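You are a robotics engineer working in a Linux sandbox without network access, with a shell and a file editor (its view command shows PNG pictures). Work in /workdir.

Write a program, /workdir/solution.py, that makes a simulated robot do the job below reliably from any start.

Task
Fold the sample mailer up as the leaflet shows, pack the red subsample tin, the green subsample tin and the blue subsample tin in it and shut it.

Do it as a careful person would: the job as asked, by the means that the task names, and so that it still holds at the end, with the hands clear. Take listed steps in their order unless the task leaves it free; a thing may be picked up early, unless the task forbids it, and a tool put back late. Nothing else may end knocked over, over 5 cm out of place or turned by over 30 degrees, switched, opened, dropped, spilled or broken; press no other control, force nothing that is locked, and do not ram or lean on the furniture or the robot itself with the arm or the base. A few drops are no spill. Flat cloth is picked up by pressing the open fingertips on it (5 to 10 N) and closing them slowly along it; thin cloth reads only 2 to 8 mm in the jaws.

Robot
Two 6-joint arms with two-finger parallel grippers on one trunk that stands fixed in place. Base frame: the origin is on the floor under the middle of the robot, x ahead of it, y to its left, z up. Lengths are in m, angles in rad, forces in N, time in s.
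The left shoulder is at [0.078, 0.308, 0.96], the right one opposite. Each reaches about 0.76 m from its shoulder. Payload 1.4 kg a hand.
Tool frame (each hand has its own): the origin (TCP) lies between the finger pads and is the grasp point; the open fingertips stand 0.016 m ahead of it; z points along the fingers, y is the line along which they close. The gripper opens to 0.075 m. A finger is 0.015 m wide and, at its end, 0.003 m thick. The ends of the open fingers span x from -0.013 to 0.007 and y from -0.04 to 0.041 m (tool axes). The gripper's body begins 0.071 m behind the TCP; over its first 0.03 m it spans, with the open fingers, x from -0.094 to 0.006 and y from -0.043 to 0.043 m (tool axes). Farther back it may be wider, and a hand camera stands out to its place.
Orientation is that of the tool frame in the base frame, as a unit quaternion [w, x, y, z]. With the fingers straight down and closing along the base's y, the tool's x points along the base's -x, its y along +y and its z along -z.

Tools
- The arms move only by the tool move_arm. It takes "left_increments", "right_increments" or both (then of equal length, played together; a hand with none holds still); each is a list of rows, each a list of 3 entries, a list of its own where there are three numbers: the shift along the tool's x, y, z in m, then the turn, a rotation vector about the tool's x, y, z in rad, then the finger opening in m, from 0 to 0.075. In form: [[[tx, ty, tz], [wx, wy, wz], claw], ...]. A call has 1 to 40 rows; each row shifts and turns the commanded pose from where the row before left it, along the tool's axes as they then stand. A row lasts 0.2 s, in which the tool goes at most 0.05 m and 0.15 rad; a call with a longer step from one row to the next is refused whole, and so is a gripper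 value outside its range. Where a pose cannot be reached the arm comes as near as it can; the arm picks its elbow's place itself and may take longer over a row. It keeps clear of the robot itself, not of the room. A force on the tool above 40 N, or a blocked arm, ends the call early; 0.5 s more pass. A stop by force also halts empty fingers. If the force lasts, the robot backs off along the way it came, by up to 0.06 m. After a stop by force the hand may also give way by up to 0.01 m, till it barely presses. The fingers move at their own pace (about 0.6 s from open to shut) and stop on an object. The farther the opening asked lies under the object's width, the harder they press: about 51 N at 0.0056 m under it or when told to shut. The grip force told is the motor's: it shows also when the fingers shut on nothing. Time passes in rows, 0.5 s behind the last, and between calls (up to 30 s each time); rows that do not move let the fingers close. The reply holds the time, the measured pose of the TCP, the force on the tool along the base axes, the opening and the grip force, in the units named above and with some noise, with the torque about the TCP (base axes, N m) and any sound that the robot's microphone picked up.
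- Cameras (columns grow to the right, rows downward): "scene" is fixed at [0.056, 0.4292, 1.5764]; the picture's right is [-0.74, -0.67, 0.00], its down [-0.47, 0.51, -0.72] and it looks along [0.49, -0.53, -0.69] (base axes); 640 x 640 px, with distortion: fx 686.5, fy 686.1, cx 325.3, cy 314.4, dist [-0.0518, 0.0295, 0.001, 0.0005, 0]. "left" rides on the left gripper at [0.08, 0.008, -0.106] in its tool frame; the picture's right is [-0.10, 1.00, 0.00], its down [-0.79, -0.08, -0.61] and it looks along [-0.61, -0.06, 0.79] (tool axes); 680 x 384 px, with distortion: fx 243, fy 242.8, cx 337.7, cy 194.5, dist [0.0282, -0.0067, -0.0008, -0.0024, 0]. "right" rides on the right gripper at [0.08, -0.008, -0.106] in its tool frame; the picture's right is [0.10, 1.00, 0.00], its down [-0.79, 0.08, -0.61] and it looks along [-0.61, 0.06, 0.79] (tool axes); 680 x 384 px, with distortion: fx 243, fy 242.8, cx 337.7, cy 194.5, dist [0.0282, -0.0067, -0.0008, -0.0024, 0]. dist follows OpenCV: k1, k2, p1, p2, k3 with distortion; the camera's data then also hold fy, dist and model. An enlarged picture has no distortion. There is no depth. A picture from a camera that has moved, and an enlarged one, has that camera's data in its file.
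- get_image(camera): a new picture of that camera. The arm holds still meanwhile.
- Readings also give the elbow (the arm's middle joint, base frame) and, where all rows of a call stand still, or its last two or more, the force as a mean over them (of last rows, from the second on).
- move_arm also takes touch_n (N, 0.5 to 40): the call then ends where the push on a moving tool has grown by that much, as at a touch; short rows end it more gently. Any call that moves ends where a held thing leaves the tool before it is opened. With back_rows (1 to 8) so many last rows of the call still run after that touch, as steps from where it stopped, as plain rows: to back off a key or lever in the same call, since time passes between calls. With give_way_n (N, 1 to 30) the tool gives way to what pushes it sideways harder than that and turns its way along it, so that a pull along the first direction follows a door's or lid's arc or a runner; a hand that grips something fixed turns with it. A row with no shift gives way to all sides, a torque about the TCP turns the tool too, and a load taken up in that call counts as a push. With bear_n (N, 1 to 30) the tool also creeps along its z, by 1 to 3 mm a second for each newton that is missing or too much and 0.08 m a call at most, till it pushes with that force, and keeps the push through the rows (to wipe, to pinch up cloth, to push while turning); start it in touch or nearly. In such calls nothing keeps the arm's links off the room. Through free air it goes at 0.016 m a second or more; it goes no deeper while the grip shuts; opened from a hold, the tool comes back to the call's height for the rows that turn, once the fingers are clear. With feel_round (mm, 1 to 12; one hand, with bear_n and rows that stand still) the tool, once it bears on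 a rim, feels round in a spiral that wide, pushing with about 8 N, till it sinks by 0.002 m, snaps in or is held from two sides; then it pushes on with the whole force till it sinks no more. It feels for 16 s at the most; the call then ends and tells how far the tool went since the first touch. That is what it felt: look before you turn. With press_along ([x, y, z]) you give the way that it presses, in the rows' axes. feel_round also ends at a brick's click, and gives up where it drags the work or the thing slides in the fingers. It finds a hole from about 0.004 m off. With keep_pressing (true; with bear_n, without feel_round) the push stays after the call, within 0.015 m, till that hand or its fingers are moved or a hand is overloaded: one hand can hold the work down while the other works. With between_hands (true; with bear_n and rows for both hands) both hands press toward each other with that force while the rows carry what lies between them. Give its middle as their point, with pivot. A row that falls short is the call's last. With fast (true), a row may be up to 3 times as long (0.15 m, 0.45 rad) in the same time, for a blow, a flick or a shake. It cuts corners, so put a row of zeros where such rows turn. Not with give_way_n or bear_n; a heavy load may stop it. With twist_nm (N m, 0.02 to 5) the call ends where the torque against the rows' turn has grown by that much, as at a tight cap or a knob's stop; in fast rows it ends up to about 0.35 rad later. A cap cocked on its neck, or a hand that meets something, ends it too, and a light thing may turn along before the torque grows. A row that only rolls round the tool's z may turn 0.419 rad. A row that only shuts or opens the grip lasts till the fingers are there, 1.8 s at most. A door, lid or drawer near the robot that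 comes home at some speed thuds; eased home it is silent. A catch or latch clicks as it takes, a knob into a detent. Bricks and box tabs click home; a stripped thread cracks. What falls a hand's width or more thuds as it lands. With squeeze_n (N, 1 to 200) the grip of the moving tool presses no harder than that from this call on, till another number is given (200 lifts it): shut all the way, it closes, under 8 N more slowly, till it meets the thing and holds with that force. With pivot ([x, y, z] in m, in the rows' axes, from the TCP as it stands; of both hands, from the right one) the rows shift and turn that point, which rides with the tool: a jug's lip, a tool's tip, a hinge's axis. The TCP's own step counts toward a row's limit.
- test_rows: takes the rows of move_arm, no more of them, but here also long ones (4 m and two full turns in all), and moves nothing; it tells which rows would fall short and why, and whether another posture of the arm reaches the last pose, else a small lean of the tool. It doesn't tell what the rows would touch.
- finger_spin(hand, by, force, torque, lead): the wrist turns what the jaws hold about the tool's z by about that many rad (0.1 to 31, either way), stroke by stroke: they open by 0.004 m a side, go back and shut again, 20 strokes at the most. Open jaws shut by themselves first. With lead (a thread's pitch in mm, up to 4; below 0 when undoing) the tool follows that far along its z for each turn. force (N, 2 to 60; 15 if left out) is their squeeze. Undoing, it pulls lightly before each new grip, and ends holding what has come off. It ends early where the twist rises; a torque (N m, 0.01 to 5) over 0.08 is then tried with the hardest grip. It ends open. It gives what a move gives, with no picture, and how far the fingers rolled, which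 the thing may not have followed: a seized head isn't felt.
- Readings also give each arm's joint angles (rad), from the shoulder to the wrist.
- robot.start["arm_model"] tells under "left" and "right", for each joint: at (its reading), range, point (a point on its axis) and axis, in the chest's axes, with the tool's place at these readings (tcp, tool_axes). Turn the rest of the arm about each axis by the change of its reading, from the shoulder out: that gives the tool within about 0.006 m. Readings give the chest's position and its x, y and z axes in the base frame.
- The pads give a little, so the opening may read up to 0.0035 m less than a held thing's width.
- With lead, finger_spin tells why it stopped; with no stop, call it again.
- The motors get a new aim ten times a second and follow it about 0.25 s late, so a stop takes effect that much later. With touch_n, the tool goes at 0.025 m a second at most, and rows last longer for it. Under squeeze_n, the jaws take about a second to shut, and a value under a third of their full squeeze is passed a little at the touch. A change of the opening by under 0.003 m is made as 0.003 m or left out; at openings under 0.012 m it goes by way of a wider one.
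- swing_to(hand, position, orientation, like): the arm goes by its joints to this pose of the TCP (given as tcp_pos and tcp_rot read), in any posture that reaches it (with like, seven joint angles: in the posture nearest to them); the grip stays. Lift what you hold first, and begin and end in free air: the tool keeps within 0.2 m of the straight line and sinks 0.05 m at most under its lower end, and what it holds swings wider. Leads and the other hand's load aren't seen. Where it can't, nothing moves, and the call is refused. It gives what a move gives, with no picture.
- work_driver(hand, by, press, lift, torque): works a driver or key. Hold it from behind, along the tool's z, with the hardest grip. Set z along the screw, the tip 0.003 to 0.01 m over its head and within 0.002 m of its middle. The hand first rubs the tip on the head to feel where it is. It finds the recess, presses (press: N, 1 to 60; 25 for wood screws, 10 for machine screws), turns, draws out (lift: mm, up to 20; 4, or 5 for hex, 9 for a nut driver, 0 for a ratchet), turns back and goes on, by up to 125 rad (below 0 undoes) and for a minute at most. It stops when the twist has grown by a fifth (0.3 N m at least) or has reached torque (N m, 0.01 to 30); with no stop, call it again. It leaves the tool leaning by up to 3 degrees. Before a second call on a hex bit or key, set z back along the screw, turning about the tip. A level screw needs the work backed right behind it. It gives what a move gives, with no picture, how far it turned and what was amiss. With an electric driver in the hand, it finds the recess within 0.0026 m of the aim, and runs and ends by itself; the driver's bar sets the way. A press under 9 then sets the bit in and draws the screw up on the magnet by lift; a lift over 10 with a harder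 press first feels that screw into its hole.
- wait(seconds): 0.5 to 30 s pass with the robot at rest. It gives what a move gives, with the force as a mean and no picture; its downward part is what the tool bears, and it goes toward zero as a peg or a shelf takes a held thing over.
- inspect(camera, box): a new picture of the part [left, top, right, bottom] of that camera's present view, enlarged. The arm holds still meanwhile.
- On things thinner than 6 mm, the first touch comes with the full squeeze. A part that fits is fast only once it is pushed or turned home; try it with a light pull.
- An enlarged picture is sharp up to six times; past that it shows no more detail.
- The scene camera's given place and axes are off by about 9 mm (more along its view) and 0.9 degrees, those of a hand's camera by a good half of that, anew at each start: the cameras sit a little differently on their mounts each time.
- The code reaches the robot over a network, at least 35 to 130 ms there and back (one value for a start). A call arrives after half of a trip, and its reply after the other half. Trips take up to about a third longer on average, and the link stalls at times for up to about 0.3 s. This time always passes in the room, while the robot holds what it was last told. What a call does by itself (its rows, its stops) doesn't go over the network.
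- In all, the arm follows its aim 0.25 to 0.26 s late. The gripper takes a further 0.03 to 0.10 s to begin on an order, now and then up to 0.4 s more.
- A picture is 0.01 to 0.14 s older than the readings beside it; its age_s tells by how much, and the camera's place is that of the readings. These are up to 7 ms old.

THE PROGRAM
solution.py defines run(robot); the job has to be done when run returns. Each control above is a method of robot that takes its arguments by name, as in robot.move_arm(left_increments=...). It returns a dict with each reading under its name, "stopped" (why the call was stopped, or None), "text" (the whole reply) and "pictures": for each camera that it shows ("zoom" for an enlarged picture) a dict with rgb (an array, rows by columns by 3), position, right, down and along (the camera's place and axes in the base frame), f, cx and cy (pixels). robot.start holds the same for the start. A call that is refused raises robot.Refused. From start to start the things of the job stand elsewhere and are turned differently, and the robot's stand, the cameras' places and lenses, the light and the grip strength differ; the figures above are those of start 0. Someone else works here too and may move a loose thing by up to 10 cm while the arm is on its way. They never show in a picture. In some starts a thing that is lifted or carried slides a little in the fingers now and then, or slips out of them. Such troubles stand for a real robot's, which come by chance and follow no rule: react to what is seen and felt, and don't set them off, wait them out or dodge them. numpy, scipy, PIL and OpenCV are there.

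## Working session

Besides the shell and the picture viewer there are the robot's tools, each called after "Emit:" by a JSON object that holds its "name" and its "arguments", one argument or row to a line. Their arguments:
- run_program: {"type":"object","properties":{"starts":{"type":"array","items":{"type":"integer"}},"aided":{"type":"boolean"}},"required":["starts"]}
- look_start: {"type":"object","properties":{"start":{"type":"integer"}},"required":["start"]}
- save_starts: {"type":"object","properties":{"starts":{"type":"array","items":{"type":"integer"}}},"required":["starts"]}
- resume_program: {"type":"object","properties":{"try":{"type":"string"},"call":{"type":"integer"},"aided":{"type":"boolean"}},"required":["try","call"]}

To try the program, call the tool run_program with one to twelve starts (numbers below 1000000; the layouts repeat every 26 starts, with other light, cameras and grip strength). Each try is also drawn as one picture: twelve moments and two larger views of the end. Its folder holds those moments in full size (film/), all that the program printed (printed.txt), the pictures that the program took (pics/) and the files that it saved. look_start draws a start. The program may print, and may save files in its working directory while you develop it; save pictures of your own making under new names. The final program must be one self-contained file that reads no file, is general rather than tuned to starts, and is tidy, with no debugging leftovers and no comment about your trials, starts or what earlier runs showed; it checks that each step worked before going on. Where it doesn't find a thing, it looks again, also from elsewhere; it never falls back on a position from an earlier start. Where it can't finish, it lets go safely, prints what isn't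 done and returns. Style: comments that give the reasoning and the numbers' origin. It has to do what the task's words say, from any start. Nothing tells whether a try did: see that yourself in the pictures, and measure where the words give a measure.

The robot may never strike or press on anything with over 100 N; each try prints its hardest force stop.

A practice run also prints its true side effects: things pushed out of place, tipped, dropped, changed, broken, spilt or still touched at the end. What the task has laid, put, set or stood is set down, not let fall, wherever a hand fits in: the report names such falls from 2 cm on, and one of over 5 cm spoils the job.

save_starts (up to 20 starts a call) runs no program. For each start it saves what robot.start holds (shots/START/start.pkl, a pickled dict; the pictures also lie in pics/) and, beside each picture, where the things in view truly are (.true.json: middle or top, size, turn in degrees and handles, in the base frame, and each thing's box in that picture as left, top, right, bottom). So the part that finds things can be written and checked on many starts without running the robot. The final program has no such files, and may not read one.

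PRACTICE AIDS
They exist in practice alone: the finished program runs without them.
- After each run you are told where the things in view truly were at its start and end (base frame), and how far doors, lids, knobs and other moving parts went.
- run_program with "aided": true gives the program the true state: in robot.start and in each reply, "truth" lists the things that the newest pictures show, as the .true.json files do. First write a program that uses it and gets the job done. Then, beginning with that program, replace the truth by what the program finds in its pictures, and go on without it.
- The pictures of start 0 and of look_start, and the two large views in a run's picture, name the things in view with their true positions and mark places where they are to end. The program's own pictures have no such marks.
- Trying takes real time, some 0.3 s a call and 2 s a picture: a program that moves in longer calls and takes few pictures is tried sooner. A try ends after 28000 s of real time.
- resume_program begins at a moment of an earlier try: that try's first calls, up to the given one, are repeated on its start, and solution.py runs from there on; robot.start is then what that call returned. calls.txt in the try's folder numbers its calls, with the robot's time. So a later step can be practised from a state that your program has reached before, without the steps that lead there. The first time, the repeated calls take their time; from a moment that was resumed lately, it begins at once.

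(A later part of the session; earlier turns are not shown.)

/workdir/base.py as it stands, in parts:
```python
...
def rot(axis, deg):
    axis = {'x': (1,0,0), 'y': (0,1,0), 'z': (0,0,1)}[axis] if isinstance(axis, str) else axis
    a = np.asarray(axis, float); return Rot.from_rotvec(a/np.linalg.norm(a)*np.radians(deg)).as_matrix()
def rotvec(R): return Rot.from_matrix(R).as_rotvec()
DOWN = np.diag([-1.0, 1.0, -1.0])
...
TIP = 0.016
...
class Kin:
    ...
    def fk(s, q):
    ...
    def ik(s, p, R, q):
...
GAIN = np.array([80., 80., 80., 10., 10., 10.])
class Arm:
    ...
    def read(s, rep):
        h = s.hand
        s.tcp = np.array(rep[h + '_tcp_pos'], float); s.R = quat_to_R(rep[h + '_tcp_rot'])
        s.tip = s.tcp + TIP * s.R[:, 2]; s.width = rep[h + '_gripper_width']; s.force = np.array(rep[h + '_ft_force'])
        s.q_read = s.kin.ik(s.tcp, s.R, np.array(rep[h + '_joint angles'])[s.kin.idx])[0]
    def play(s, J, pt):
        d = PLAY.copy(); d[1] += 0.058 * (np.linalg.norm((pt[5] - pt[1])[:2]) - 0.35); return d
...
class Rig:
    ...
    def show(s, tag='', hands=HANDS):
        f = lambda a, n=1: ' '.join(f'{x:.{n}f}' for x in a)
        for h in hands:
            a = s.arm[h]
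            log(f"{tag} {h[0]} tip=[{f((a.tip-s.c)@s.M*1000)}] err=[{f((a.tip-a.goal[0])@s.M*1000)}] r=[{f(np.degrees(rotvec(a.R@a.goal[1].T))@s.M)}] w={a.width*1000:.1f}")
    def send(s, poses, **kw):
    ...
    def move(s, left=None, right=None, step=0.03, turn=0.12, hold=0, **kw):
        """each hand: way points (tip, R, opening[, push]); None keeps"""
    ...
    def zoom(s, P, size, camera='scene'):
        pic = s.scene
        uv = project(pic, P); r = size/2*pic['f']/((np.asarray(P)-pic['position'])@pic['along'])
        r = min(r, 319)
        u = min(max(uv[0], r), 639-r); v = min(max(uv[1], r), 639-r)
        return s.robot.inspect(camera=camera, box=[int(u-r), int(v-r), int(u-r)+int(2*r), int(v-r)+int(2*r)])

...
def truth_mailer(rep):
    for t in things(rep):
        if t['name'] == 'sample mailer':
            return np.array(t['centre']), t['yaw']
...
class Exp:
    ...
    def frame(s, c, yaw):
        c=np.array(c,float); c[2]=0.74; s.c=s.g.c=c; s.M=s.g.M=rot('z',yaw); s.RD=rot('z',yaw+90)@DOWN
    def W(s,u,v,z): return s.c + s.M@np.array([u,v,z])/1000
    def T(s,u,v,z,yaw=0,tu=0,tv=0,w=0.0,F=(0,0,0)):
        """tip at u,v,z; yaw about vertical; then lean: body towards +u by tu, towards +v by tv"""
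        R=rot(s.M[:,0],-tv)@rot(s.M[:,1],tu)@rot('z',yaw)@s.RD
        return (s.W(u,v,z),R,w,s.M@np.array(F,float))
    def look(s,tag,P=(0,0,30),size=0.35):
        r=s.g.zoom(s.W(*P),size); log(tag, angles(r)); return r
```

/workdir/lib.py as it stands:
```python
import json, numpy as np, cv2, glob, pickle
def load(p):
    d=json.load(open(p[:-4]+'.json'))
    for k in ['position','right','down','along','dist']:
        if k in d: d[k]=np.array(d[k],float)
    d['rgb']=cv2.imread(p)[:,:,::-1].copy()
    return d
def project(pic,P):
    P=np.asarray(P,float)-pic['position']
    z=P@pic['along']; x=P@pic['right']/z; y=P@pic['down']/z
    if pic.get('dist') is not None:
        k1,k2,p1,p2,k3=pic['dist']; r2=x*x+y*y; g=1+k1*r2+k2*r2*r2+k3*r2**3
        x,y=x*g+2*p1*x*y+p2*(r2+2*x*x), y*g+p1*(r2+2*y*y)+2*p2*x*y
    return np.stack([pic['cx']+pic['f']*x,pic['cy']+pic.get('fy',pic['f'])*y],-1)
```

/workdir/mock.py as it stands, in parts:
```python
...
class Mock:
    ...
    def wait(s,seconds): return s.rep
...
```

View /workdir/v/leaf.png

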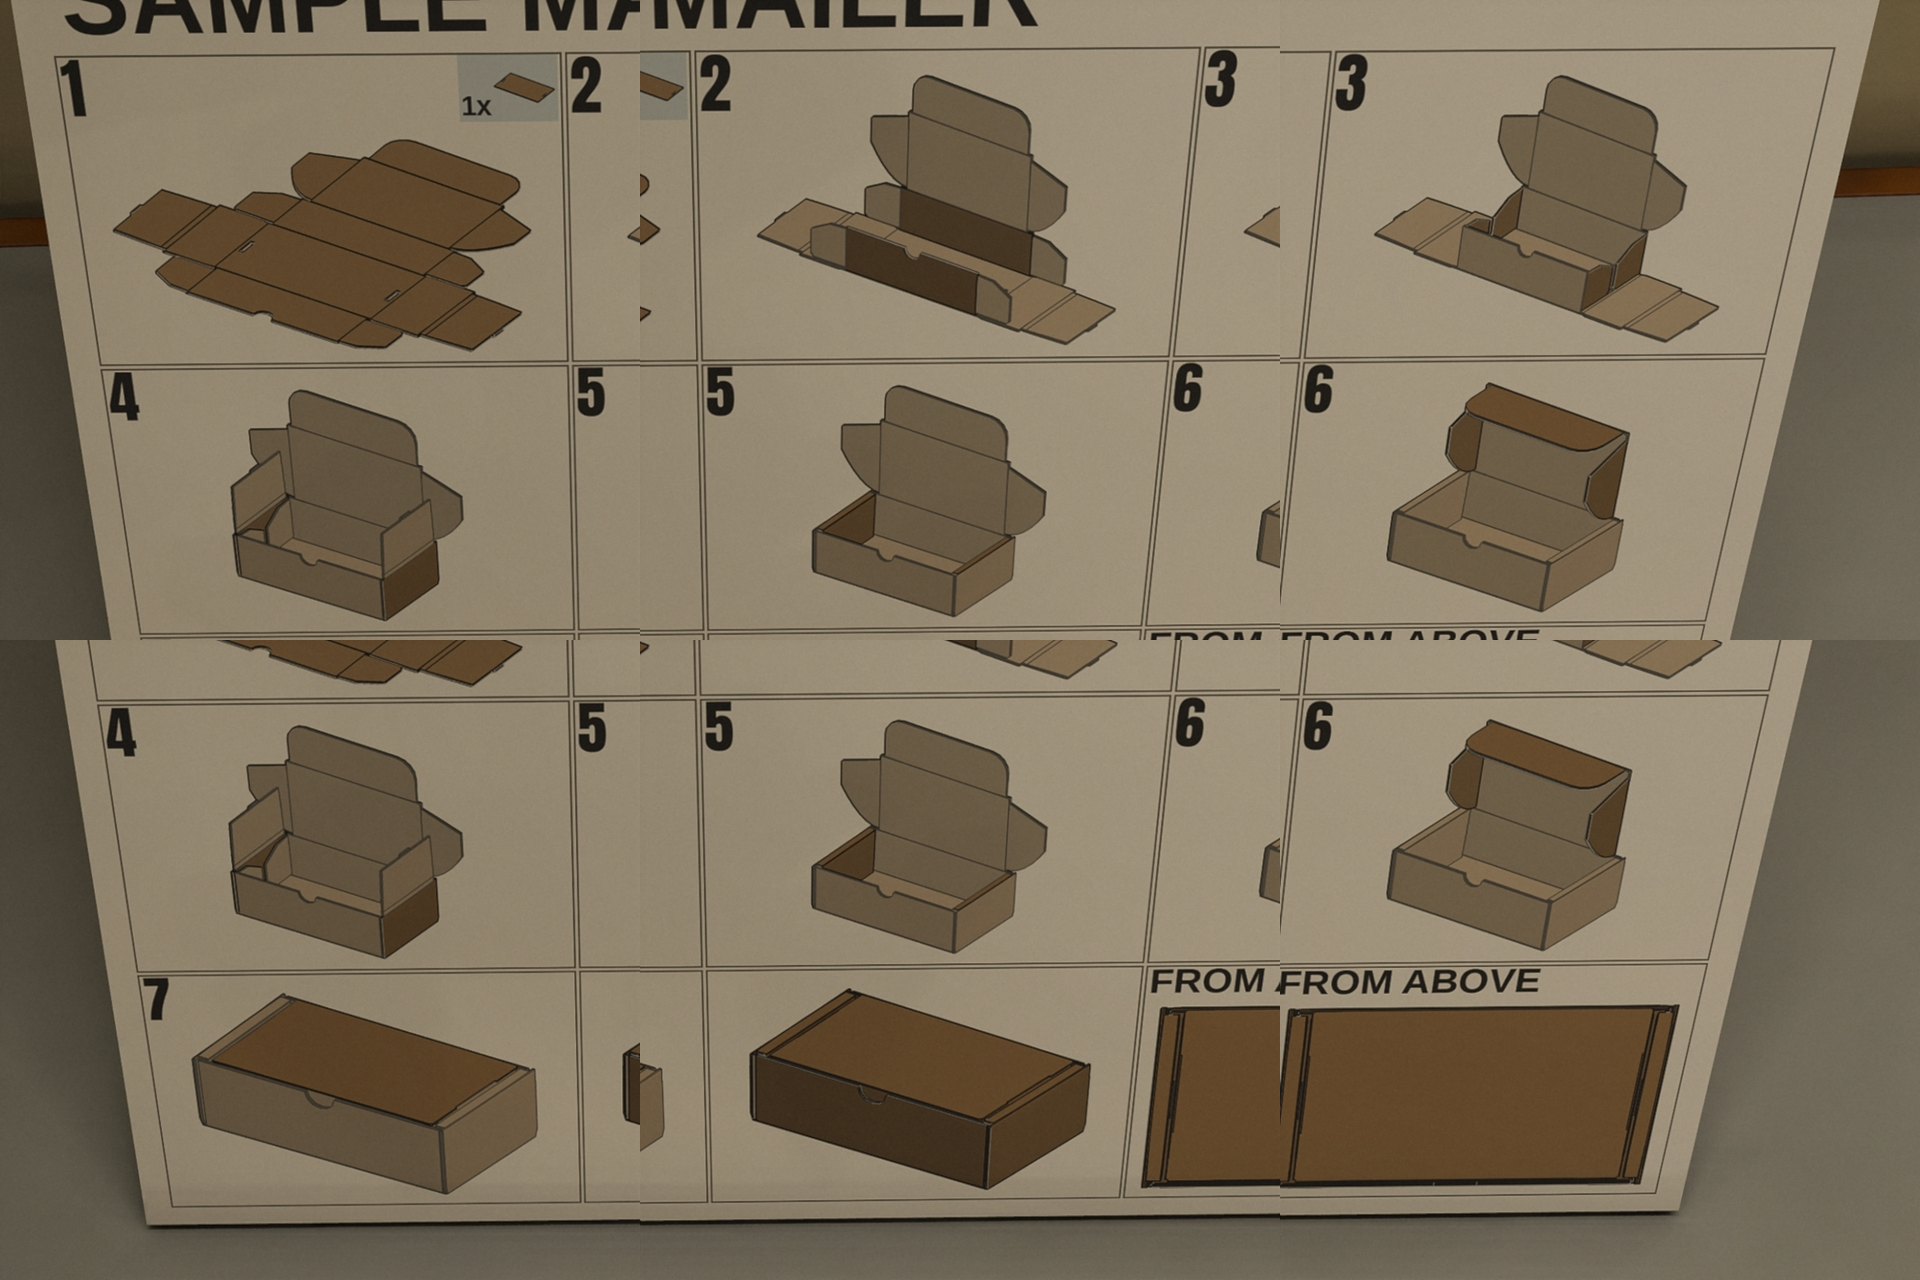

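View /workdir/v/rect.png

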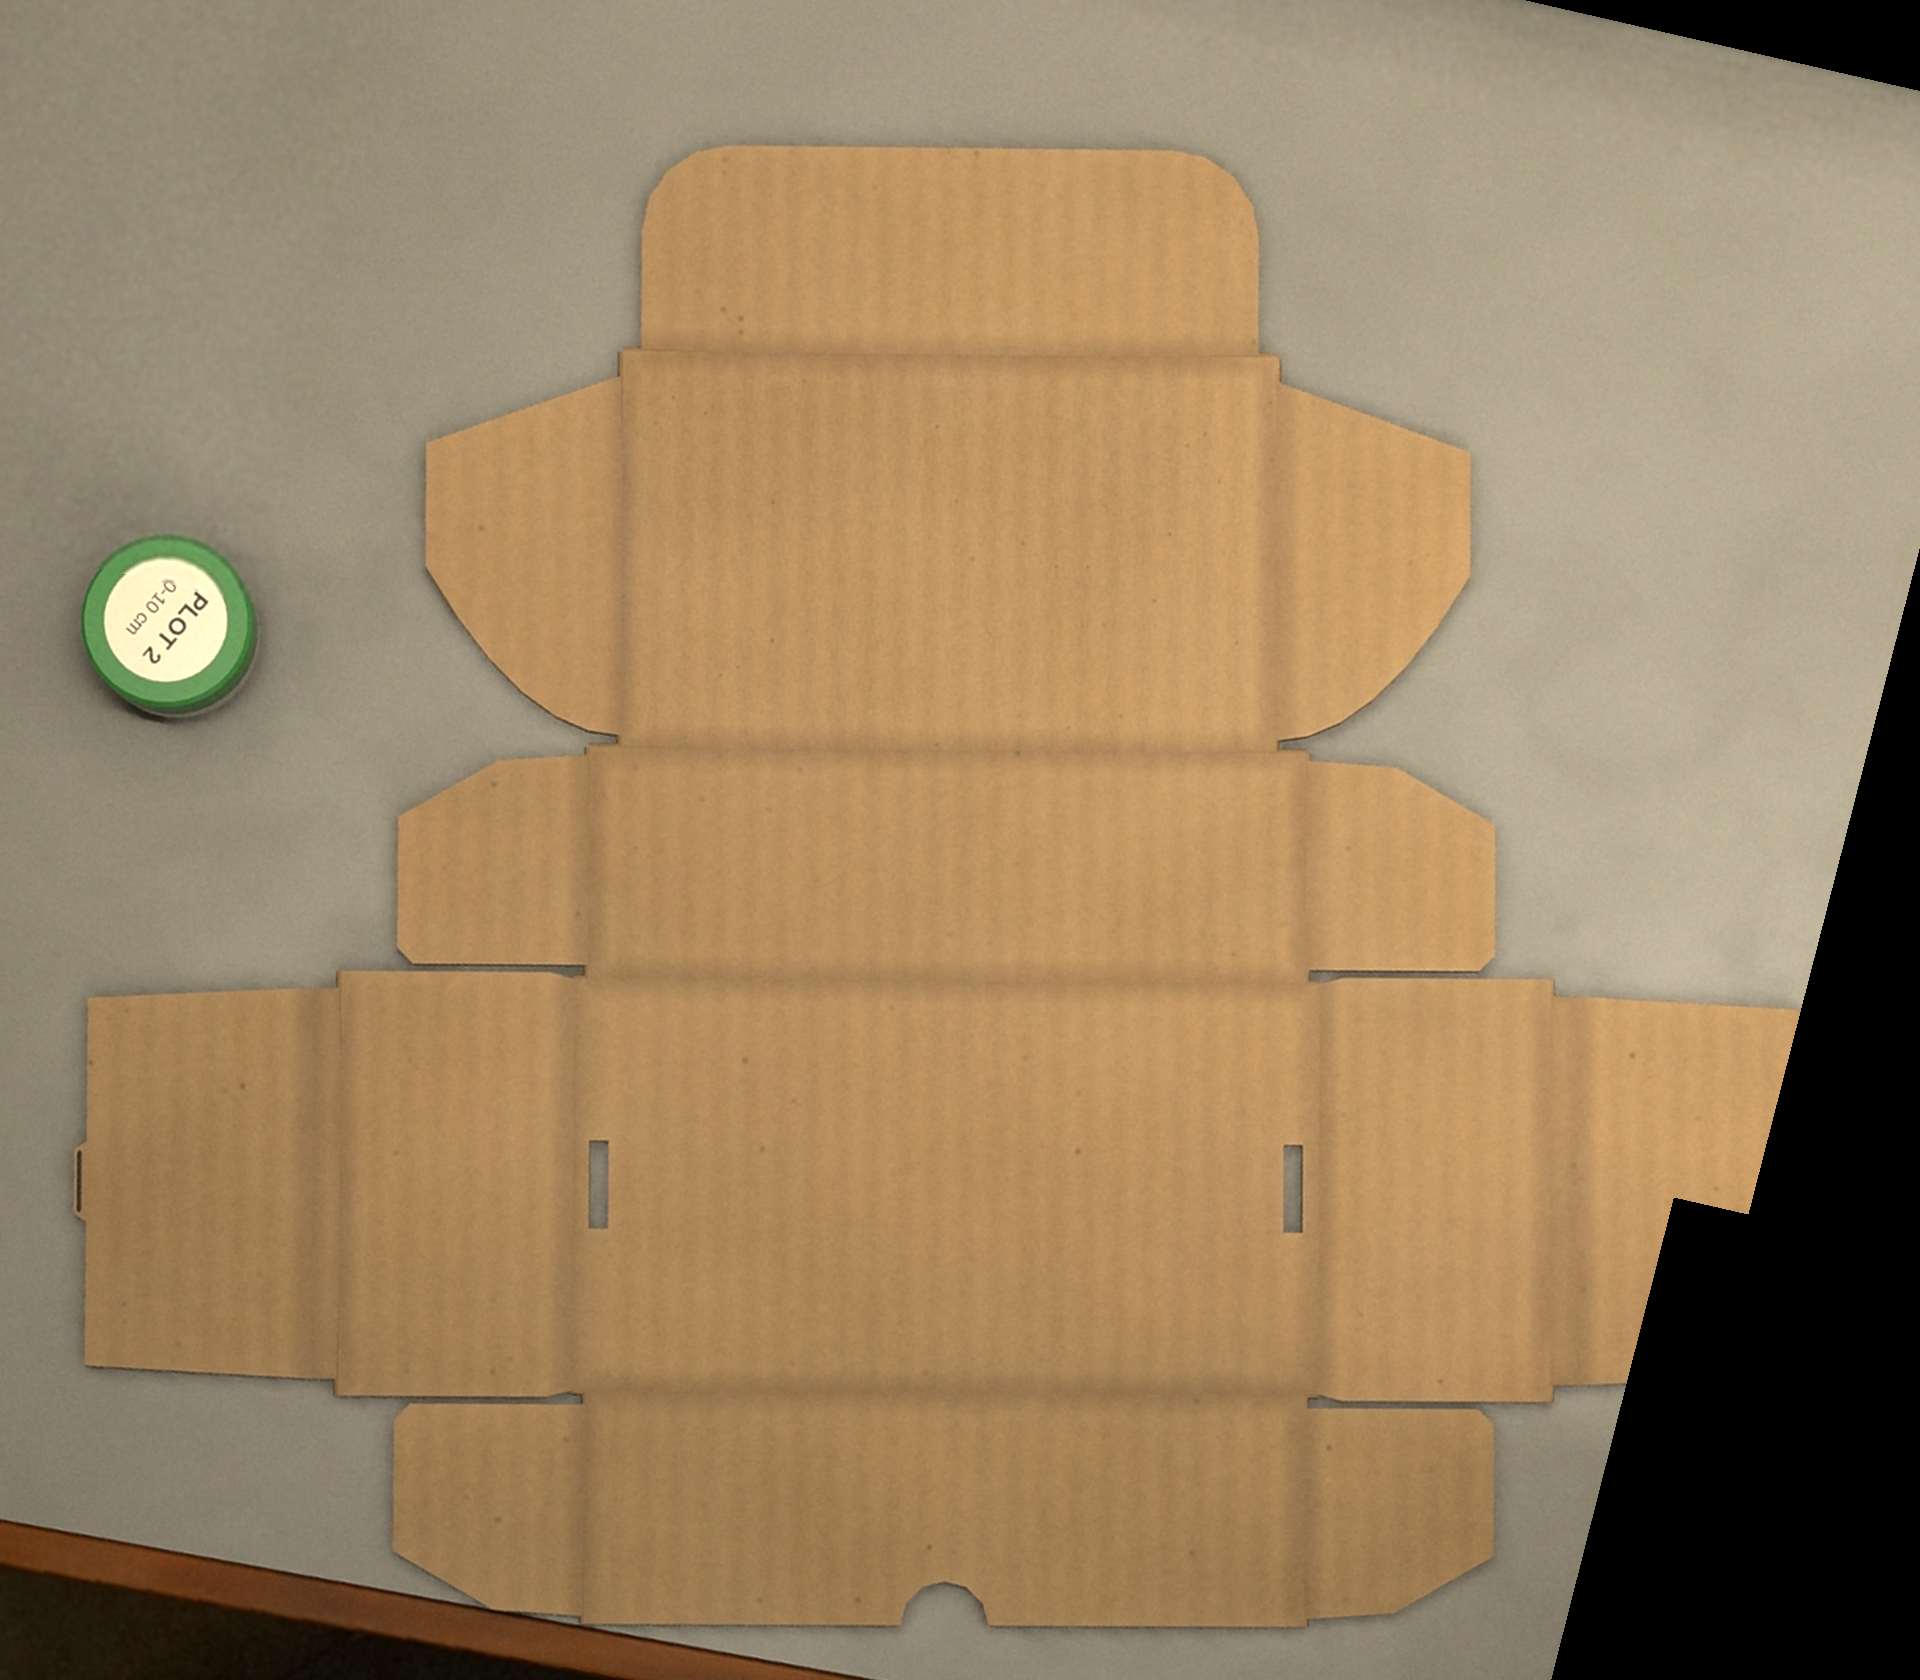

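View /workdir/runs/014_start14/film.png

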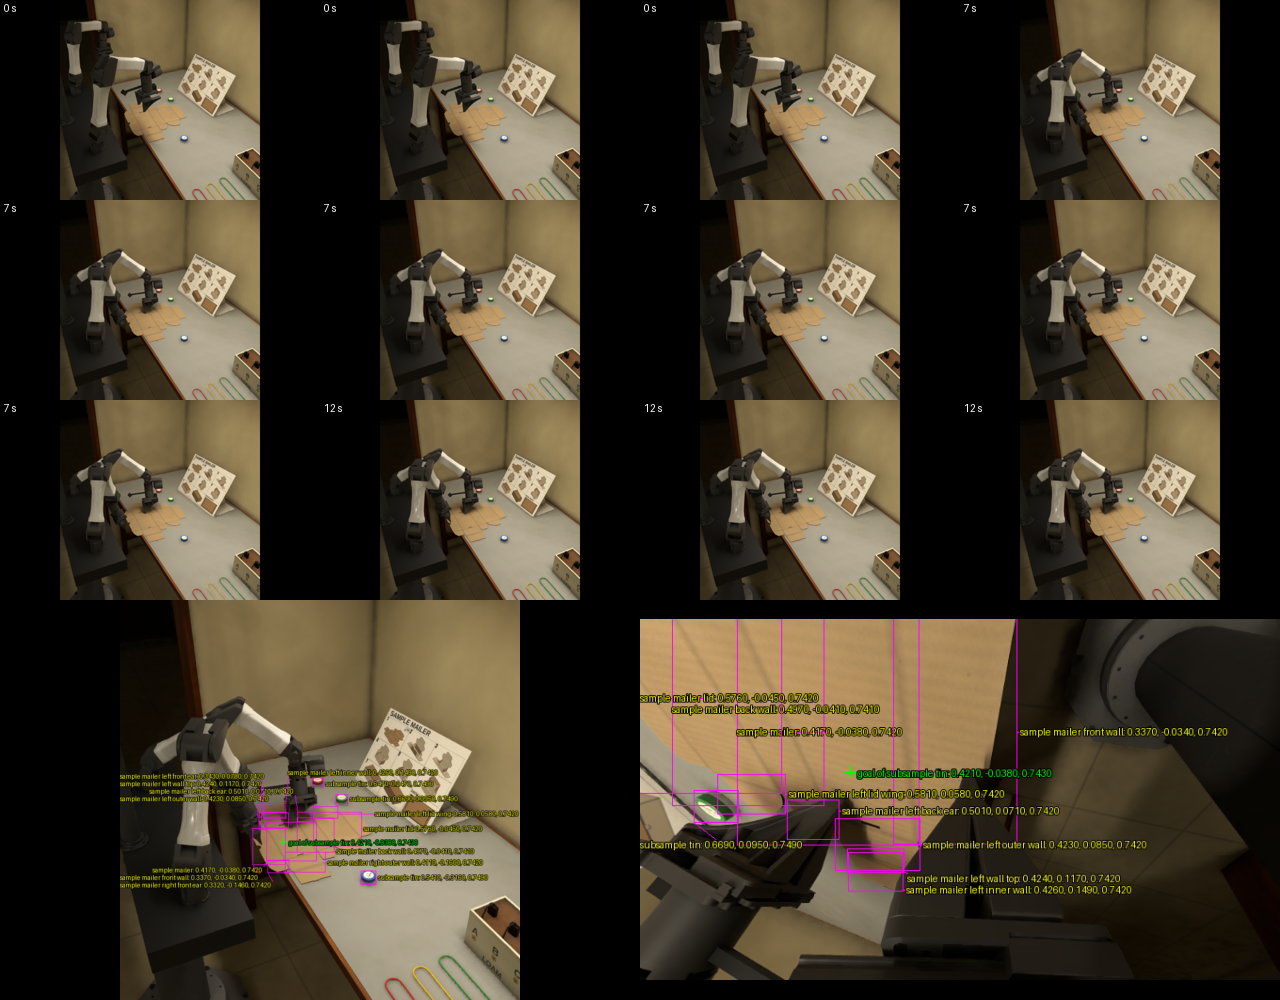

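```bash
cd /workdir; cat runs/014_start14/calls.txt | cut -c1-300; cat runs/014_start14/log.txt; cat runs/014_start14/printed.txt | tail -8 | cut -c1-400; ls runs/014_start14 runs/014_start14/film; nproc; free -g; python3 -c "import mujoco" ; python3 -c "import numba"; which gcc g++
```

```text
1 4.2 s move_arm
2 7.0 s move_arm
3 8.2 s move_arm
4 11.6 s move_arm
b l tip=[-48.7 19.2 1.7] err=[1.3 -0.8 -1.3] r=[-0.1 0.4 0.1] w=0.0
b r tip=[40.9 -126.8 -19.8] err=[0.9 -1.8 -1.8] r=[0.1 -0.2 0.3] w=0.0
edge r tip=[33.0 -101.4 -13.4] err=[-7.0 8.6 4.6] r=[1.3 1.1 -0.0] w=0.0
    g.move(right=[arc(a) for a in (10,20,30,40,50)],step=0.005); g.show('arc',['right'])
    ~~~~~~^^^^^^^^^^^^^^^^^^^^^^^^^^^^^^^^^^^^^^^^^^^^^^^^^^^^^
  File "solution.py", line 135, in move
    return s.send(poses, **kw)
           ~~~~~~^^^^^^^^^^^^^
  File "solution.py", line 116, in send
    raise RuntimeError('STOPPED ' + s.last['stopped'])
RuntimeError: STOPPED stopped in row 15 (left hand): the force on the tool passed its limit at 40 N (the readings are from after the stop); the commanded pose is now the measured one
runs/014_start14:
calls.txt
film
film.png
log.txt
pics
printed.txt
solution.py

runs/014_start14/film:
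00_0s.png
01_0s.png
02_0s.png
03_7s.png
04_7s.png
05_7s.png
06_7s.png
07_7s.png
08_7s.png
09_12s.png
10_12s.png
11_12s.png
2
               total        used        free      shared  buff/cache   available
Mem:               3           0           3           0           0           3
Swap:              0           0           0Traceback (most recent call last):
  File "<string>", line 1, in <module>
    import numba
ModuleNotFoundError: No module named 'numba'
which: no gcc in (/usr/local/sbin:/usr/local/bin:/usr/sbin:/usr/bin:/sbin:/bin)
which: no g++ in (/usr/local/sbin:/usr/local/bin:/usr/sbin:/usr/bin:/sbin:/bin)
```

```bash
cd /workdir; python3 - <<'E'
import pickle,numpy as np
s=pickle.load(open('shots/14/start.pkl','rb'))
print(s.keys())
print(s['text'][:1500])
m=s['arm_model']['right']
for k,v in m.items(): print(k,np.round(v,3).tolist())
E
```

```text
dict_keys(['stopped', 'text', 'time', 'left_tcp_pos', 'left_tcp_rot', 'left_ft_force', 'left_ft_torque', 'left_gripper_width', 'left_gripper_force', 'left_joint angles', 'left_elbow', 'right_tcp_pos', 'right_tcp_rot', 'right_ft_force', 'right_ft_torque', 'right_gripper_width', 'right_gripper_force', 'right_joint angles', 'right_elbow', 'chest position', 'chest axes', 'pictures', 'arm_model'])
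time: 0.0
left_tcp_pos: [0.265, 0.4565, 1.0043]
left_tcp_rot: [-0.007, -0.006, 1.0, 0.005]
left_ft_force: [0.6, -0.1, -0.2]
left_ft_torque: [0.01, -0.01, 0.04]
left_gripper_width: 0.075
left_gripper_force: 0.1
left_joint angles: [-0.553, 0.093, 0.0, 1.634, 1.421, 1.588, -0.541]
left_elbow: [0.098, 0.323, 1.223]
right_tcp_pos: [0.3453, -0.1818, 0.9505]
right_tcp_rot: [-0.012, -0.004, 1.0, 0.002]
right_ft_force: [0.2, 0.1, -0.6]
right_ft_torque: [-0.01, 0.0, -0.03]
right_gripper_width: 0.075
right_gripper_force: 0.1
right_joint angles: [0.34, 0.325, 0.0, 1.567, 1.271, 1.559, 0.332]
right_elbow: [0.1581, -0.2649, 1.2101]
chest position: [0.0001, -0.0003, 0.96]
chest axes: [[1.0, -0.0002, 0.0], [0.0002, 1.0, 0.0], [0.0, 0.0, 1.0]]
at [0.34, 0.324, 0.0, 1.568, 1.271, 1.559, 0.331]
range [[-2.583, 3.019], [-1.536, 2.059], [0.0, 0.0], [0.035, 3.054], [-1.536, 1.536], [0.035, 3.107], [-2.059, 2.059]]
point [[0.06, -0.3, -0.041], [0.079, -0.293, 0.0], [0.079, -0.293, 0.0], [0.158, -0.265, 0.25], [0.395, -0.181, 0.23], [0.431, -0.169, 0.155], [0.393, -0.182, 0.12]]
axis [[0.0, 0.0, 1.0], [-0.334, 0.943, 0.0], [0.0, 0.0, 0.0], [-0.334, 0.943, 0.0], [-0.334, 0.943, 0.0], [-0.942, -0.334, 0.022], [-0.025, 0.004, -1.0]]Traceback (most recent call last):
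  File "<stdin>", line 6, in <module>
    return _wrapfunc(a, 'round', decimals=decimals, out=out)
    return _wrapit(obj, method, *args, **kwds)
    result = getattr(arr, method)(*args, **kwds)
numpy._core._exceptions._UFuncOutputCastingError: Cannot cast ufunc 'multiply' output from dtype('float64') to dtype('bool') with casting rule 'same_kind'
```

```bash
cd /workdir; python3 -c "import mujoco; print(mujoco.__version__)"; python3 - <<'E'
import json,numpy as np
for n in range(26):
    d=json.load(open(f'shots/{n}/pics/000_scene.json'))
    t=json.load(open(f'shots/{n}/pics/000_scene.true.json'))['things']
    m=[x for x in t if x['name']=='sample mailer']
    tins=[np.round(x['centre'][:2],2).tolist() for x in t if x['name']=='subsample tin']
    print(n,np.round(d['position'],2),np.round(d['along'],2),round(d['f']), m and (m[0]['centre'][:2],m[0]['yaw']),tins)
E
```

```text
3.10.0
0 [0.06 0.43 1.58] [ 0.49 -0.53 -0.69] 686 ([0.474, -0.143], -88.0) [[0.55, 0.08], [0.51, 0.19], [0.59, -0.37]]
1 [0.03 0.02 2.02] [ 0.4   0.06 -0.91] 818 ([0.463, 0.139], -122.0) [[0.72, 0.24], [0.54, 0.47], [0.57, -0.21]]
2 [ 0.02 -0.59  1.41] [ 0.59  0.49 -0.64] 760 ([0.401, -0.128], -103.0) [[0.58, 0.07], [0.53, 0.17], [0.59, -0.33]]
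3 [ 0.23 -0.6   1.58] [ 0.3   0.61 -0.73] 655 ([0.466, -0.072], -98.0) [[0.5, 0.23], [0.52, 0.31], [0.64, -0.33]]
4 [ 0.3  -0.07  1.73] [ 0.13 -0.01 -0.99] 528 ([0.371, -0.073], -80.0) [[0.49, 0.24], [0.47, 0.14], [0.47, -0.32]]
5 [ 0.36 -0.75  1.52] [ 0.13  0.66 -0.74] 571 ([0.412, -0.148], -98.0) [[0.42, 0.15], [0.62, 0.02], [0.44, -0.44]]
6 [-0.88 -1.07  2.14] [ 0.65  0.5  -0.58] 818 ([0.418, 0.04], -91.0) [[0.56, 0.26], [0.69, 0.3], [0.6, -0.23]]
7 [ 0.29 -1.21  1.62] [ 0.13  0.78 -0.61] 807 ([0.431, -0.236], -79.0) [[0.63, -0.03], [0.66, 0.1], [0.38, -0.48]]
8 [ 0.4  -0.77  1.39] [ 0.09  0.77 -0.64] 516 ([0.482, -0.108], -122.0) [[0.46, 0.19], [0.53, 0.15], [0.44, -0.34]]
9 [ 0.33 -0.96  1.77] [ 0.17  0.65 -0.74] 818 ([0.477, -0.241], 59.0) [[0.62, 0.1], [0.44, 0.21], [0.56, -0.47]]
10 [ 0.11 -1.    1.58] [ 0.32  0.74 -0.59] 818 ([0.46, -0.147], -7.0) [[0.39, 0.28], [0.68, 0.12], [0.58, -0.32]]
11 [ 0.24 -0.75  1.38] [ 0.26  0.74 -0.62] 590 ([0.445, -0.053], -104.0) [[0.42, 0.3], [0.59, 0.28], [0.52, -0.37]]
12 [-0.34 -1.05  1.96] [ 0.43  0.58 -0.69] 818 ([0.393, -0.122], -122.0) [[0.37, 0.14], [0.57, 0.24], [0.3, -0.37]]
13 [-0.03 -1.43  1.83] [ 0.23  0.77 -0.6 ] 818 ([0.375, -0.171], -136.0) [[0.29, 0.11], [0.54, 0.16], [0.54, -0.46]]
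14 [-0.06 -1.29  1.71] [ 0.38  0.77 -0.51] 818 ([0.415, -0.036], -94.0) [[0.65, 0.25], [0.67, 0.1], [0.54, -0.32]]
15 [ 0.33 -0.77  1.33] [ 0.2   0.82 -0.54] 532 ([0.427, -0.042], -97.0) [[0.5, 0.22], [0.61, 0.16], [0.56, -0.31]]
16 [ 0.36 -0.91  1.32] [ 0.14  0.8  -0.58] 634 ([0.463, -0.223], 165.0) [[0.46, 0.13], [0.51, -0.04], [0.65, -0.47]]
17 [ 0.04 -0.87  1.54] [ 0.42  0.71 -0.56] 793 ([0.465, 0.022], -93.0) [[0.77, 0.13], [0.71, 0.21], [0.48, -0.24]]
18 [-0.02 -0.9   1.6 ] [ 0.41  0.66 -0.63] 818 ([0.488, -0.065], 98.0) [[0.45, 0.2], [0.43, 0.3], [0.35, -0.29]]
19 [-0.09 -0.94  1.59] [ 0.48  0.61 -0.63] 818 ([0.465, -0.161], 171.0) [[0.62, 0.16], [0.4, 0.24], [0.63, -0.43]]
20 [ 0.07 -0.66  1.56] [ 0.42  0.47 -0.78] 626 ([0.485, -0.113], 50.0) [[0.51, 0.1], [0.41, 0.19], [0.44, -0.56]]
21 [0.21 0.45 1.6 ] [ 0.28 -0.54 -0.79] 695 ([0.449, -0.048], -97.0) [[0.63, 0.12], [0.4, 0.2], [0.35, -0.31]]
22 [-0.08 -0.69  1.36] [ 0.5   0.62 -0.61] 639 ([0.363, -0.067], -100.0) [[0.54, 0.13], [0.42, 0.22], [0.34, -0.47]]
23 [-0.06 -0.87  1.63] [ 0.38  0.66 -0.65] 818 ([0.345, -0.116], -89.0) [[0.5, 0.3], [0.31, 0.22], [0.47, -0.36]]
24 [ 0.33 -0.77  1.49] [ 0.17  0.67 -0.73] 606 ([0.446, -0.175], -75.0) [[0.62, 0.06], [0.59, 0.21], [0.52, -0.48]]
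25 [0.19 0.46 1.66] [ 0.31 -0.52 -0.79] 674 ([0.453, -0.077], -99.0) [[0.42, 0.2], [0.51, 0.22], [0.61, -0.34]]
```

```bash
cd /workdir; cat > e.py <<'E'
def run(robot):
    x=Exp(robot); g=x.g; out=[]
    a=rot('z',20)
    F=a@rot('y',-90)@DOWN
    P=np.array([0.60,-0.10,0.95])
    g.move(right=(P,F,0.075))
    for r,w in ((0,0.075),(0,0.0),(90,0.0),(-90,0.075)):
        g.move(right=(P,F@rot('z',r),w),hold=3)
        A=g.arm['right']
        z=g.zoom(A.tip-0.12*A.R[:,2],0.36)
        out.append((z['pictures']['zoom'],A.tcp,A.R))
        z=g.zoom(A.tip-0.03*A.R[:,2],0.17)
        out.append((z['pictures']['zoom'],A.tcp,A.R))
    pickle.dump(out,open('hand.pkl','wb'))
E
cat base.py e.py > solution.py; python3 mock.py 4
```

```text
4 ok 5 17
```

Emit:
{"name": "run_program", "arguments": {
  "starts": [4],
  "aided": true
}}

```text
start 4: the program ran to its end; ended at 19 s after 13 calls; force stops 0; side effects: none; picture: runs/015_start4/film.png
truly, at the start (base frame, m): sample mailer middle [0.371, -0.073, 0.741], turned -80.0 degrees; subsample tin middle [0.492, 0.24, 0.749], turned 175.0 degrees; sample mailer inside top [0.375, -0.073, 0.743], turned -80.0 degrees; subsample tin middle [0.472, 0.141, 0.749], turned 151.0 degrees; subsample tin middle [0.467, -0.323, 0.749], turned -48.0 degrees; sample mailer left inner wall middle [0.338, 0.11, 0.741], turned to -0.0 degrees (shut 90.0, open 0.0); sample mailer left wall top middle [0.344, 0.079, 0.741], turned to -0.0 degrees (shut 90.0, open 0.0); sample mailer left outer wall middle [0.35, 0.047, 0.741], turned to -0.0 degrees (shut 90.0, open 0.0); sample mailer left front ear middle [0.274, 0.023, 0.741], turned to -0.0 degrees (shut 90.0, open 0.0); sample mailer left back ear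 middle [0.429, 0.051, 0.741], turned to 0.0 degrees (shut 90.0, open 0.0); sample mailer right front ear middle [0.313, -0.198, 0.741], turned to -0.0 degrees (shut 90.0, open 0.0); sample mailer front wall middle [0.292, -0.088, 0.741], turned to 0.0 degrees (shut 90.0, open 0.0); sample mailer right outer wall middle [0.393, -0.194, 0.741], turned to -0.0 degrees (shut 90.0, open 0.0); sample mailer right wall top middle [0.399, -0.226, 0.741], turned to -0.0 degrees (shut 90.0, open 0.0); sample mailer right inner wall middle [0.404, -0.257, 0.741], turned to -0.0 degrees (shut 90.0, open 0.0); sample mailer left lid wing middle [0.51, 0.056, 0.741], turned to 0.0 degrees (shut 90.0, open 0.0)
truly, at the end (base frame, m): sample mailer middle [0.371, -0.073, 0.741], turned -80.0 degrees; subsample tin middle [0.492, 0.24, 0.749], turned 175.0 degrees; sample mailer inside top [0.375, -0.073, 0.743], turned -80.0 degrees; subsample tin middle [0.472, 0.141, 0.749], turned 151.0 degrees; subsample tin middle [0.467, -0.323, 0.749], turned -48.0 degrees; sample mailer left inner wall middle [0.338, 0.11, 0.741], turned to -0.0 degrees (shut 90.0, open 0.0); sample mailer right lid wing middle [0.547, -0.147, 0.741], turned to 0.0 degrees (shut 90.0, open 0.0); sample mailer left wall top middle [0.344, 0.079, 0.741], turned to -0.0 degrees (shut 90.0, open 0.0); sample mailer tuck flap middle [0.602, -0.032, 0.741], turned to -0.0 degrees (shut 90.0, open 0.0); sample mailer lid middle [0.528, -0.045, 0.741], turned to -0.0 degrees (shut 90.0, open 0.0); sample mailer left outer wall middle [0.35, 0.047, 0.741], turned to -0.0 degrees (shut 90.0, open 0.0); sample mailer left front ear middle [0.274, 0.023, 0.741], turned to -0.0 degrees (shut 90.0, open 0.0); leaflet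 middle [0.79, -0.129, 0.873], turned -92.0 degrees; sample mailer right back ear middle [0.469, -0.17, 0.741], turned to 0.0 degrees (shut 90.0, open 0.0); sample mailer left back ear middle [0.429, 0.051, 0.741], turned to 0.0 degrees (shut 90.0, open 0.0); sample mailer back wall middle [0.451, -0.059, 0.741], turned to -0.0 degrees (shut 90.0, open 0.0)
truly, parts that move: sample mailer left inner wall turns from 90 (shut) to 0 (open) degrees: -0 at the start, -0 to -0 on the way, -0 at the end; sample mailer left wall top turns from 90 (shut) to 0 (open) degrees: -0 at the start, -0 to -0 on the way, -0 at the end; sample mailer left outer wall turns from 90 (shut) to 0 (open) degrees: -0 at the start, -0 to -0 on the way, -0 at the end; sample mailer left front ear turns from 90 (shut) to 0 (open) degrees: -0 at the start, -0 to -0 on the way, -0 at the end; sample mailer left back ear turns from 90 (shut) to 0 (open) degrees: 0 at the start, 0 to 0 on the way, 0 at the end; sample mailer right front ear turns from 90 (shut) to 0 (open) degrees: -0 at the start, -0 to -0 on the way, -0 at the end; sample mailer front wall turns from 90 (shut) to 0 (open) degrees: 0 at the start, 0 to 0 on the way, 0 at the end; sample mailer right outer wall turns from 90 (shut) to 0 (open) degrees: -0 at the start, -0 to -0 on the way, -0 at the end
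```

```bash
cd /workdir; cat > handview.py <<'E'
import pickle,numpy as np,cv2
from lib import project
out=pickle.load(open('runs/015_start4/hand.pkl','rb'))
ims=[]
for k,(pic,tcp,R) in enumerate(out):
    ax=1 if k<4 else 0
    if k%2==0: a0,a1,z0,z1,s,st=-150,150,-270,30,1.6,20
    else: a0,a1,z0,z1,s,st=-75,75,-110,40,3.2,10
    A,Z=np.meshgrid(np.arange(a0,a1,1/s),np.arange(z0,z1,1/s))
    P=tcp+(A[...,None]*R[:,ax]+Z[...,None]*R[:,2])/1000
    uv=project(pic,P).astype(np.float32)
    im=cv2.remap(pic['rgb'],uv[...,0],uv[...,1],cv2.INTER_LINEAR)
    im=(255*(im/255)**0.55).astype(np.uint8)
    g=im.copy()
    for a in range(a0//st*st,a1,st): cv2.line(g,(int((a-a0)*s),0),(int((a-a0)*s),999),(255,0,0) if a==0 else (0,255,255),1)
    for z in range(z0//st*st,z1,st): cv2.line(g,(0,int((z-z0)*s)),(999,int((z-z0)*s)),(255,0,0) if z==0 else (0,255,255),1)
    im=cv2.addWeighted(im,0.8,g,0.2,0)
    for a in range(a0//(2*st)*2*st,a1,2*st): cv2.putText(im,str(a),(int((a-a0)*s)-8,475),0,0.35,(255,255,0))
    for z in range(z0//(2*st)*2*st,z1,2*st): cv2.putText(im,str(z),(0,int((z-z0)*s)+3),0,0.35,(255,255,0))
    ims.append(im[:480,:480])
cv2.imwrite('v/hand.png',np.vstack([np.hstack(ims[0::2]),np.hstack(ims[1::2])])[:,:,::-1])
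E
python3 handview.py
```

```text
(no output)
```

View /workdir/v/hand.png

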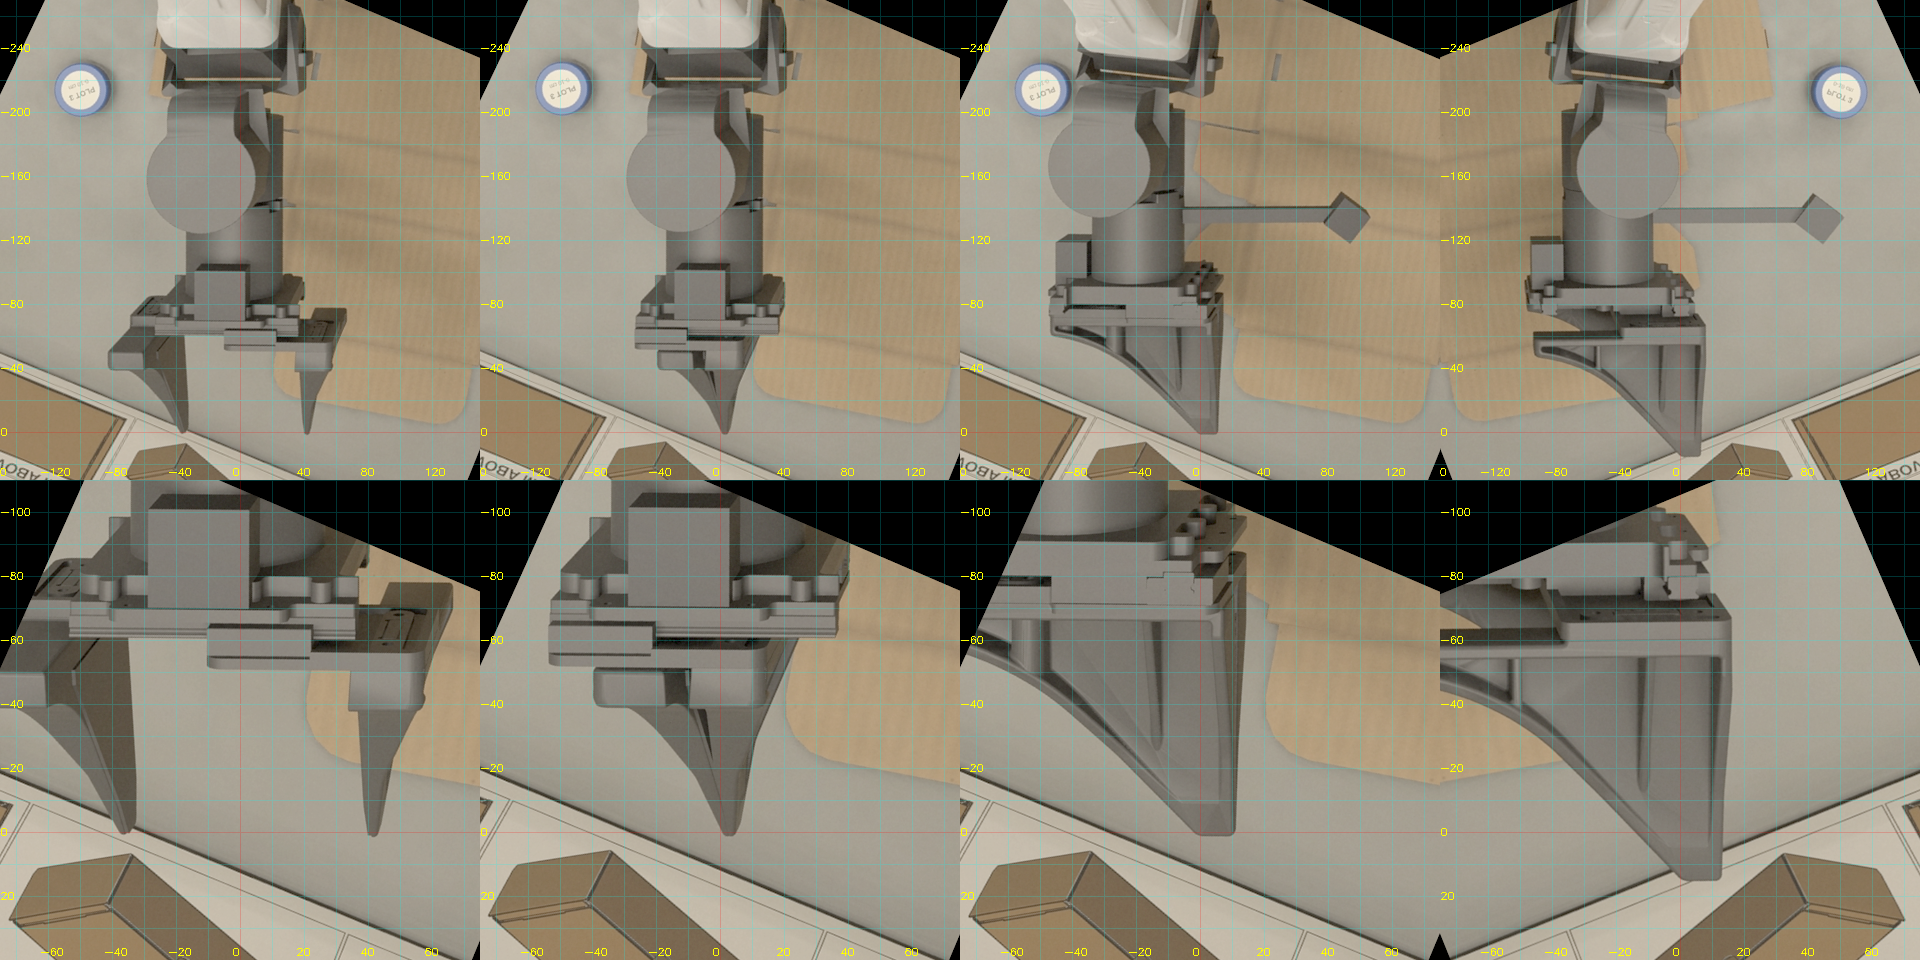

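```bash
cd /workdir; cat > t1.py <<'E'
import pickle,json,itertools
exec(open('base.py').read())
st=pickle.load(open('shots/14/start.pkl','rb')); st['truth']=json.load(open('shots/14/pics/000_scene.true.json'))['things']
class Rb: start=st
x=Exp(Rb); x.frame(*truth_mailer(st)); T=x.T
for h,args in (('left',(-50,20,3,0,-25)),('left',(-70,0,3,0,0)),('left',(-70,0,3,0,-25)),('left',(-70,-20,3,0,-25)),('left',(-70,0,3,-45,-25)),('left',(-70,0,3,-90,-25)),('left',(-70,0,3,-45,-45)),('right',(50,0,3,0,25)),('right',(50,0,3,90,25))):
    A=x.g.arm[h]; p,R,_,_=T(*args); q,m=A.kin.ik(p-TIP*R[:,2],R,A.q); _,_,J,pt=A.kin.fk(q)
    tau=A.play(J,pt)*GAIN; Fm=np.linalg.inv(J.T)[:3]*tau
    print(h,args,np.round(q,2),round(m,4),max(np.linalg.norm(Fm@np.array(s)) for s in itertools.product((-1,1),repeat=6)).round(1))
E
python3 t1.py
```

```text
left (-50, 20, 3, 0, -25) [0.46 1.01 1.3  0.66 1.17 0.43] 0.0 22.3
left (-70, 0, 3, 0, 0) [0.59 1.06 1.12 0.96 1.57 0.52] 0.0 26.0
left (-70, 0, 3, 0, -25) [0.44 0.92 1.48 0.58 1.17 0.4 ] 0.0 19.2
left (-70, -20, 3, 0, -25) [0.46 0.86 1.6  0.51 1.17 0.42] 0.0 17.6
left (-70, 0, 3, -45, -25) [ 0.51  0.88  1.49  0.57  1.18 -0.31] 0.0 19.1
left (-70, 0, 3, -90, -25) [ 0.56  0.79  1.64  0.49  1.19 -1.04] 0.0 17.2
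left (-70, 0, 3, -45, -45) [ 0.38  0.86  1.68  0.3   0.83 -0.35] 0.0 17.2
right (50, 0, 3, 0, 25) [0.33 0.79 1.73 0.44 1.17 0.44] 0.0 16.3
right (50, 0, 3, 90, 25) [ 0.47  0.68  1.86  0.37  1.2  -0.99] 0.0 15.2
```

```bash
cd /workdir; python3 - <<'E'
s=open('base.py').read()
s=s.replace("def T(s,u,v,z,yaw=0,tu=0,tv=0,w=0.0,F=(0,0,0)):","def T(s,u,v,z,yaw=0,tu=0,tv=0,w=0.0,F=(0,0,0),f=0):")
s=s.replace("return (s.W(u,v,z),R,w,s.M@np.array(F,float))","return (s.W(u,v,z)-f*w/2*R[:,1],R,w,s.M@np.array(F,float))")
s=s.replace("""r=[{f(np.degrees(rotvec(a.R@a.goal[1].T))@s.M)}] w={a.width*1000:.1f}")""","""r=[{f(np.degrees(rotvec(a.R@a.goal[1].T))@s.M)}] w={a.width*1000:.1f} F=[{f(a.force@s.M,0)}]")""")
open('base.py','w').write(s)
E
cat > e.py <<'E'
def run(robot):
    x=Exp(robot); g=x.g; x.frame(*truth_mailer(robot.start)); T=x.T
    Rr=lambda v,z,F=(0,0,0):T(55,v,z,90,0,-22,w=0.06,f=1,F=F)
    g.move(left=T(-70,-10,30,0,-30), right=Rr(-125,80))
    g.move(left=[T(-70,-10,3,0,-30),T(-70,-10,3,0,-30,F=(0,0,-6))],right=Rr(-120,-14),step=0.015); g.show('b')
    x.look('s',(30,-60,30),0.25)
    g.move(right=Rr(-104,-14,(0,3,0)),step=0.005); g.show('edge')
    x.look('s',(30,-60,30),0.25)
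    def arc(a,F=3): 
        a=np.radians(a); return Rr(-52-58*np.cos(a)+6,-14+58*np.sin(a),F=(0,F*np.cos(a),0))
    for a in (15,30,45):
        g.move(right=arc(a),step=0.005); g.show('arc')
        x.look('s',(30,-60,30),0.25)
    for v,z in ((-78,27),(-125,27),(-56,27),(-115,27),(-40,30),(-110,30),(-25,30),(-100,30),(-12,22),(-100,30)):
        g.move(right=Rr(v,z),step=0.008); g.show(f'v{v} z{z}')
        x.look('s',(30,-60,30),0.25)
    robot.wait(seconds=10); x.look('w',(30,-60,30),0.25)
    robot.wait(seconds=30); x.look('w',(30,-60,30),0.25)
E
cat base.py e.py > solution.py; python3 mock.py 14
```

```text
14 ok 16 36
```

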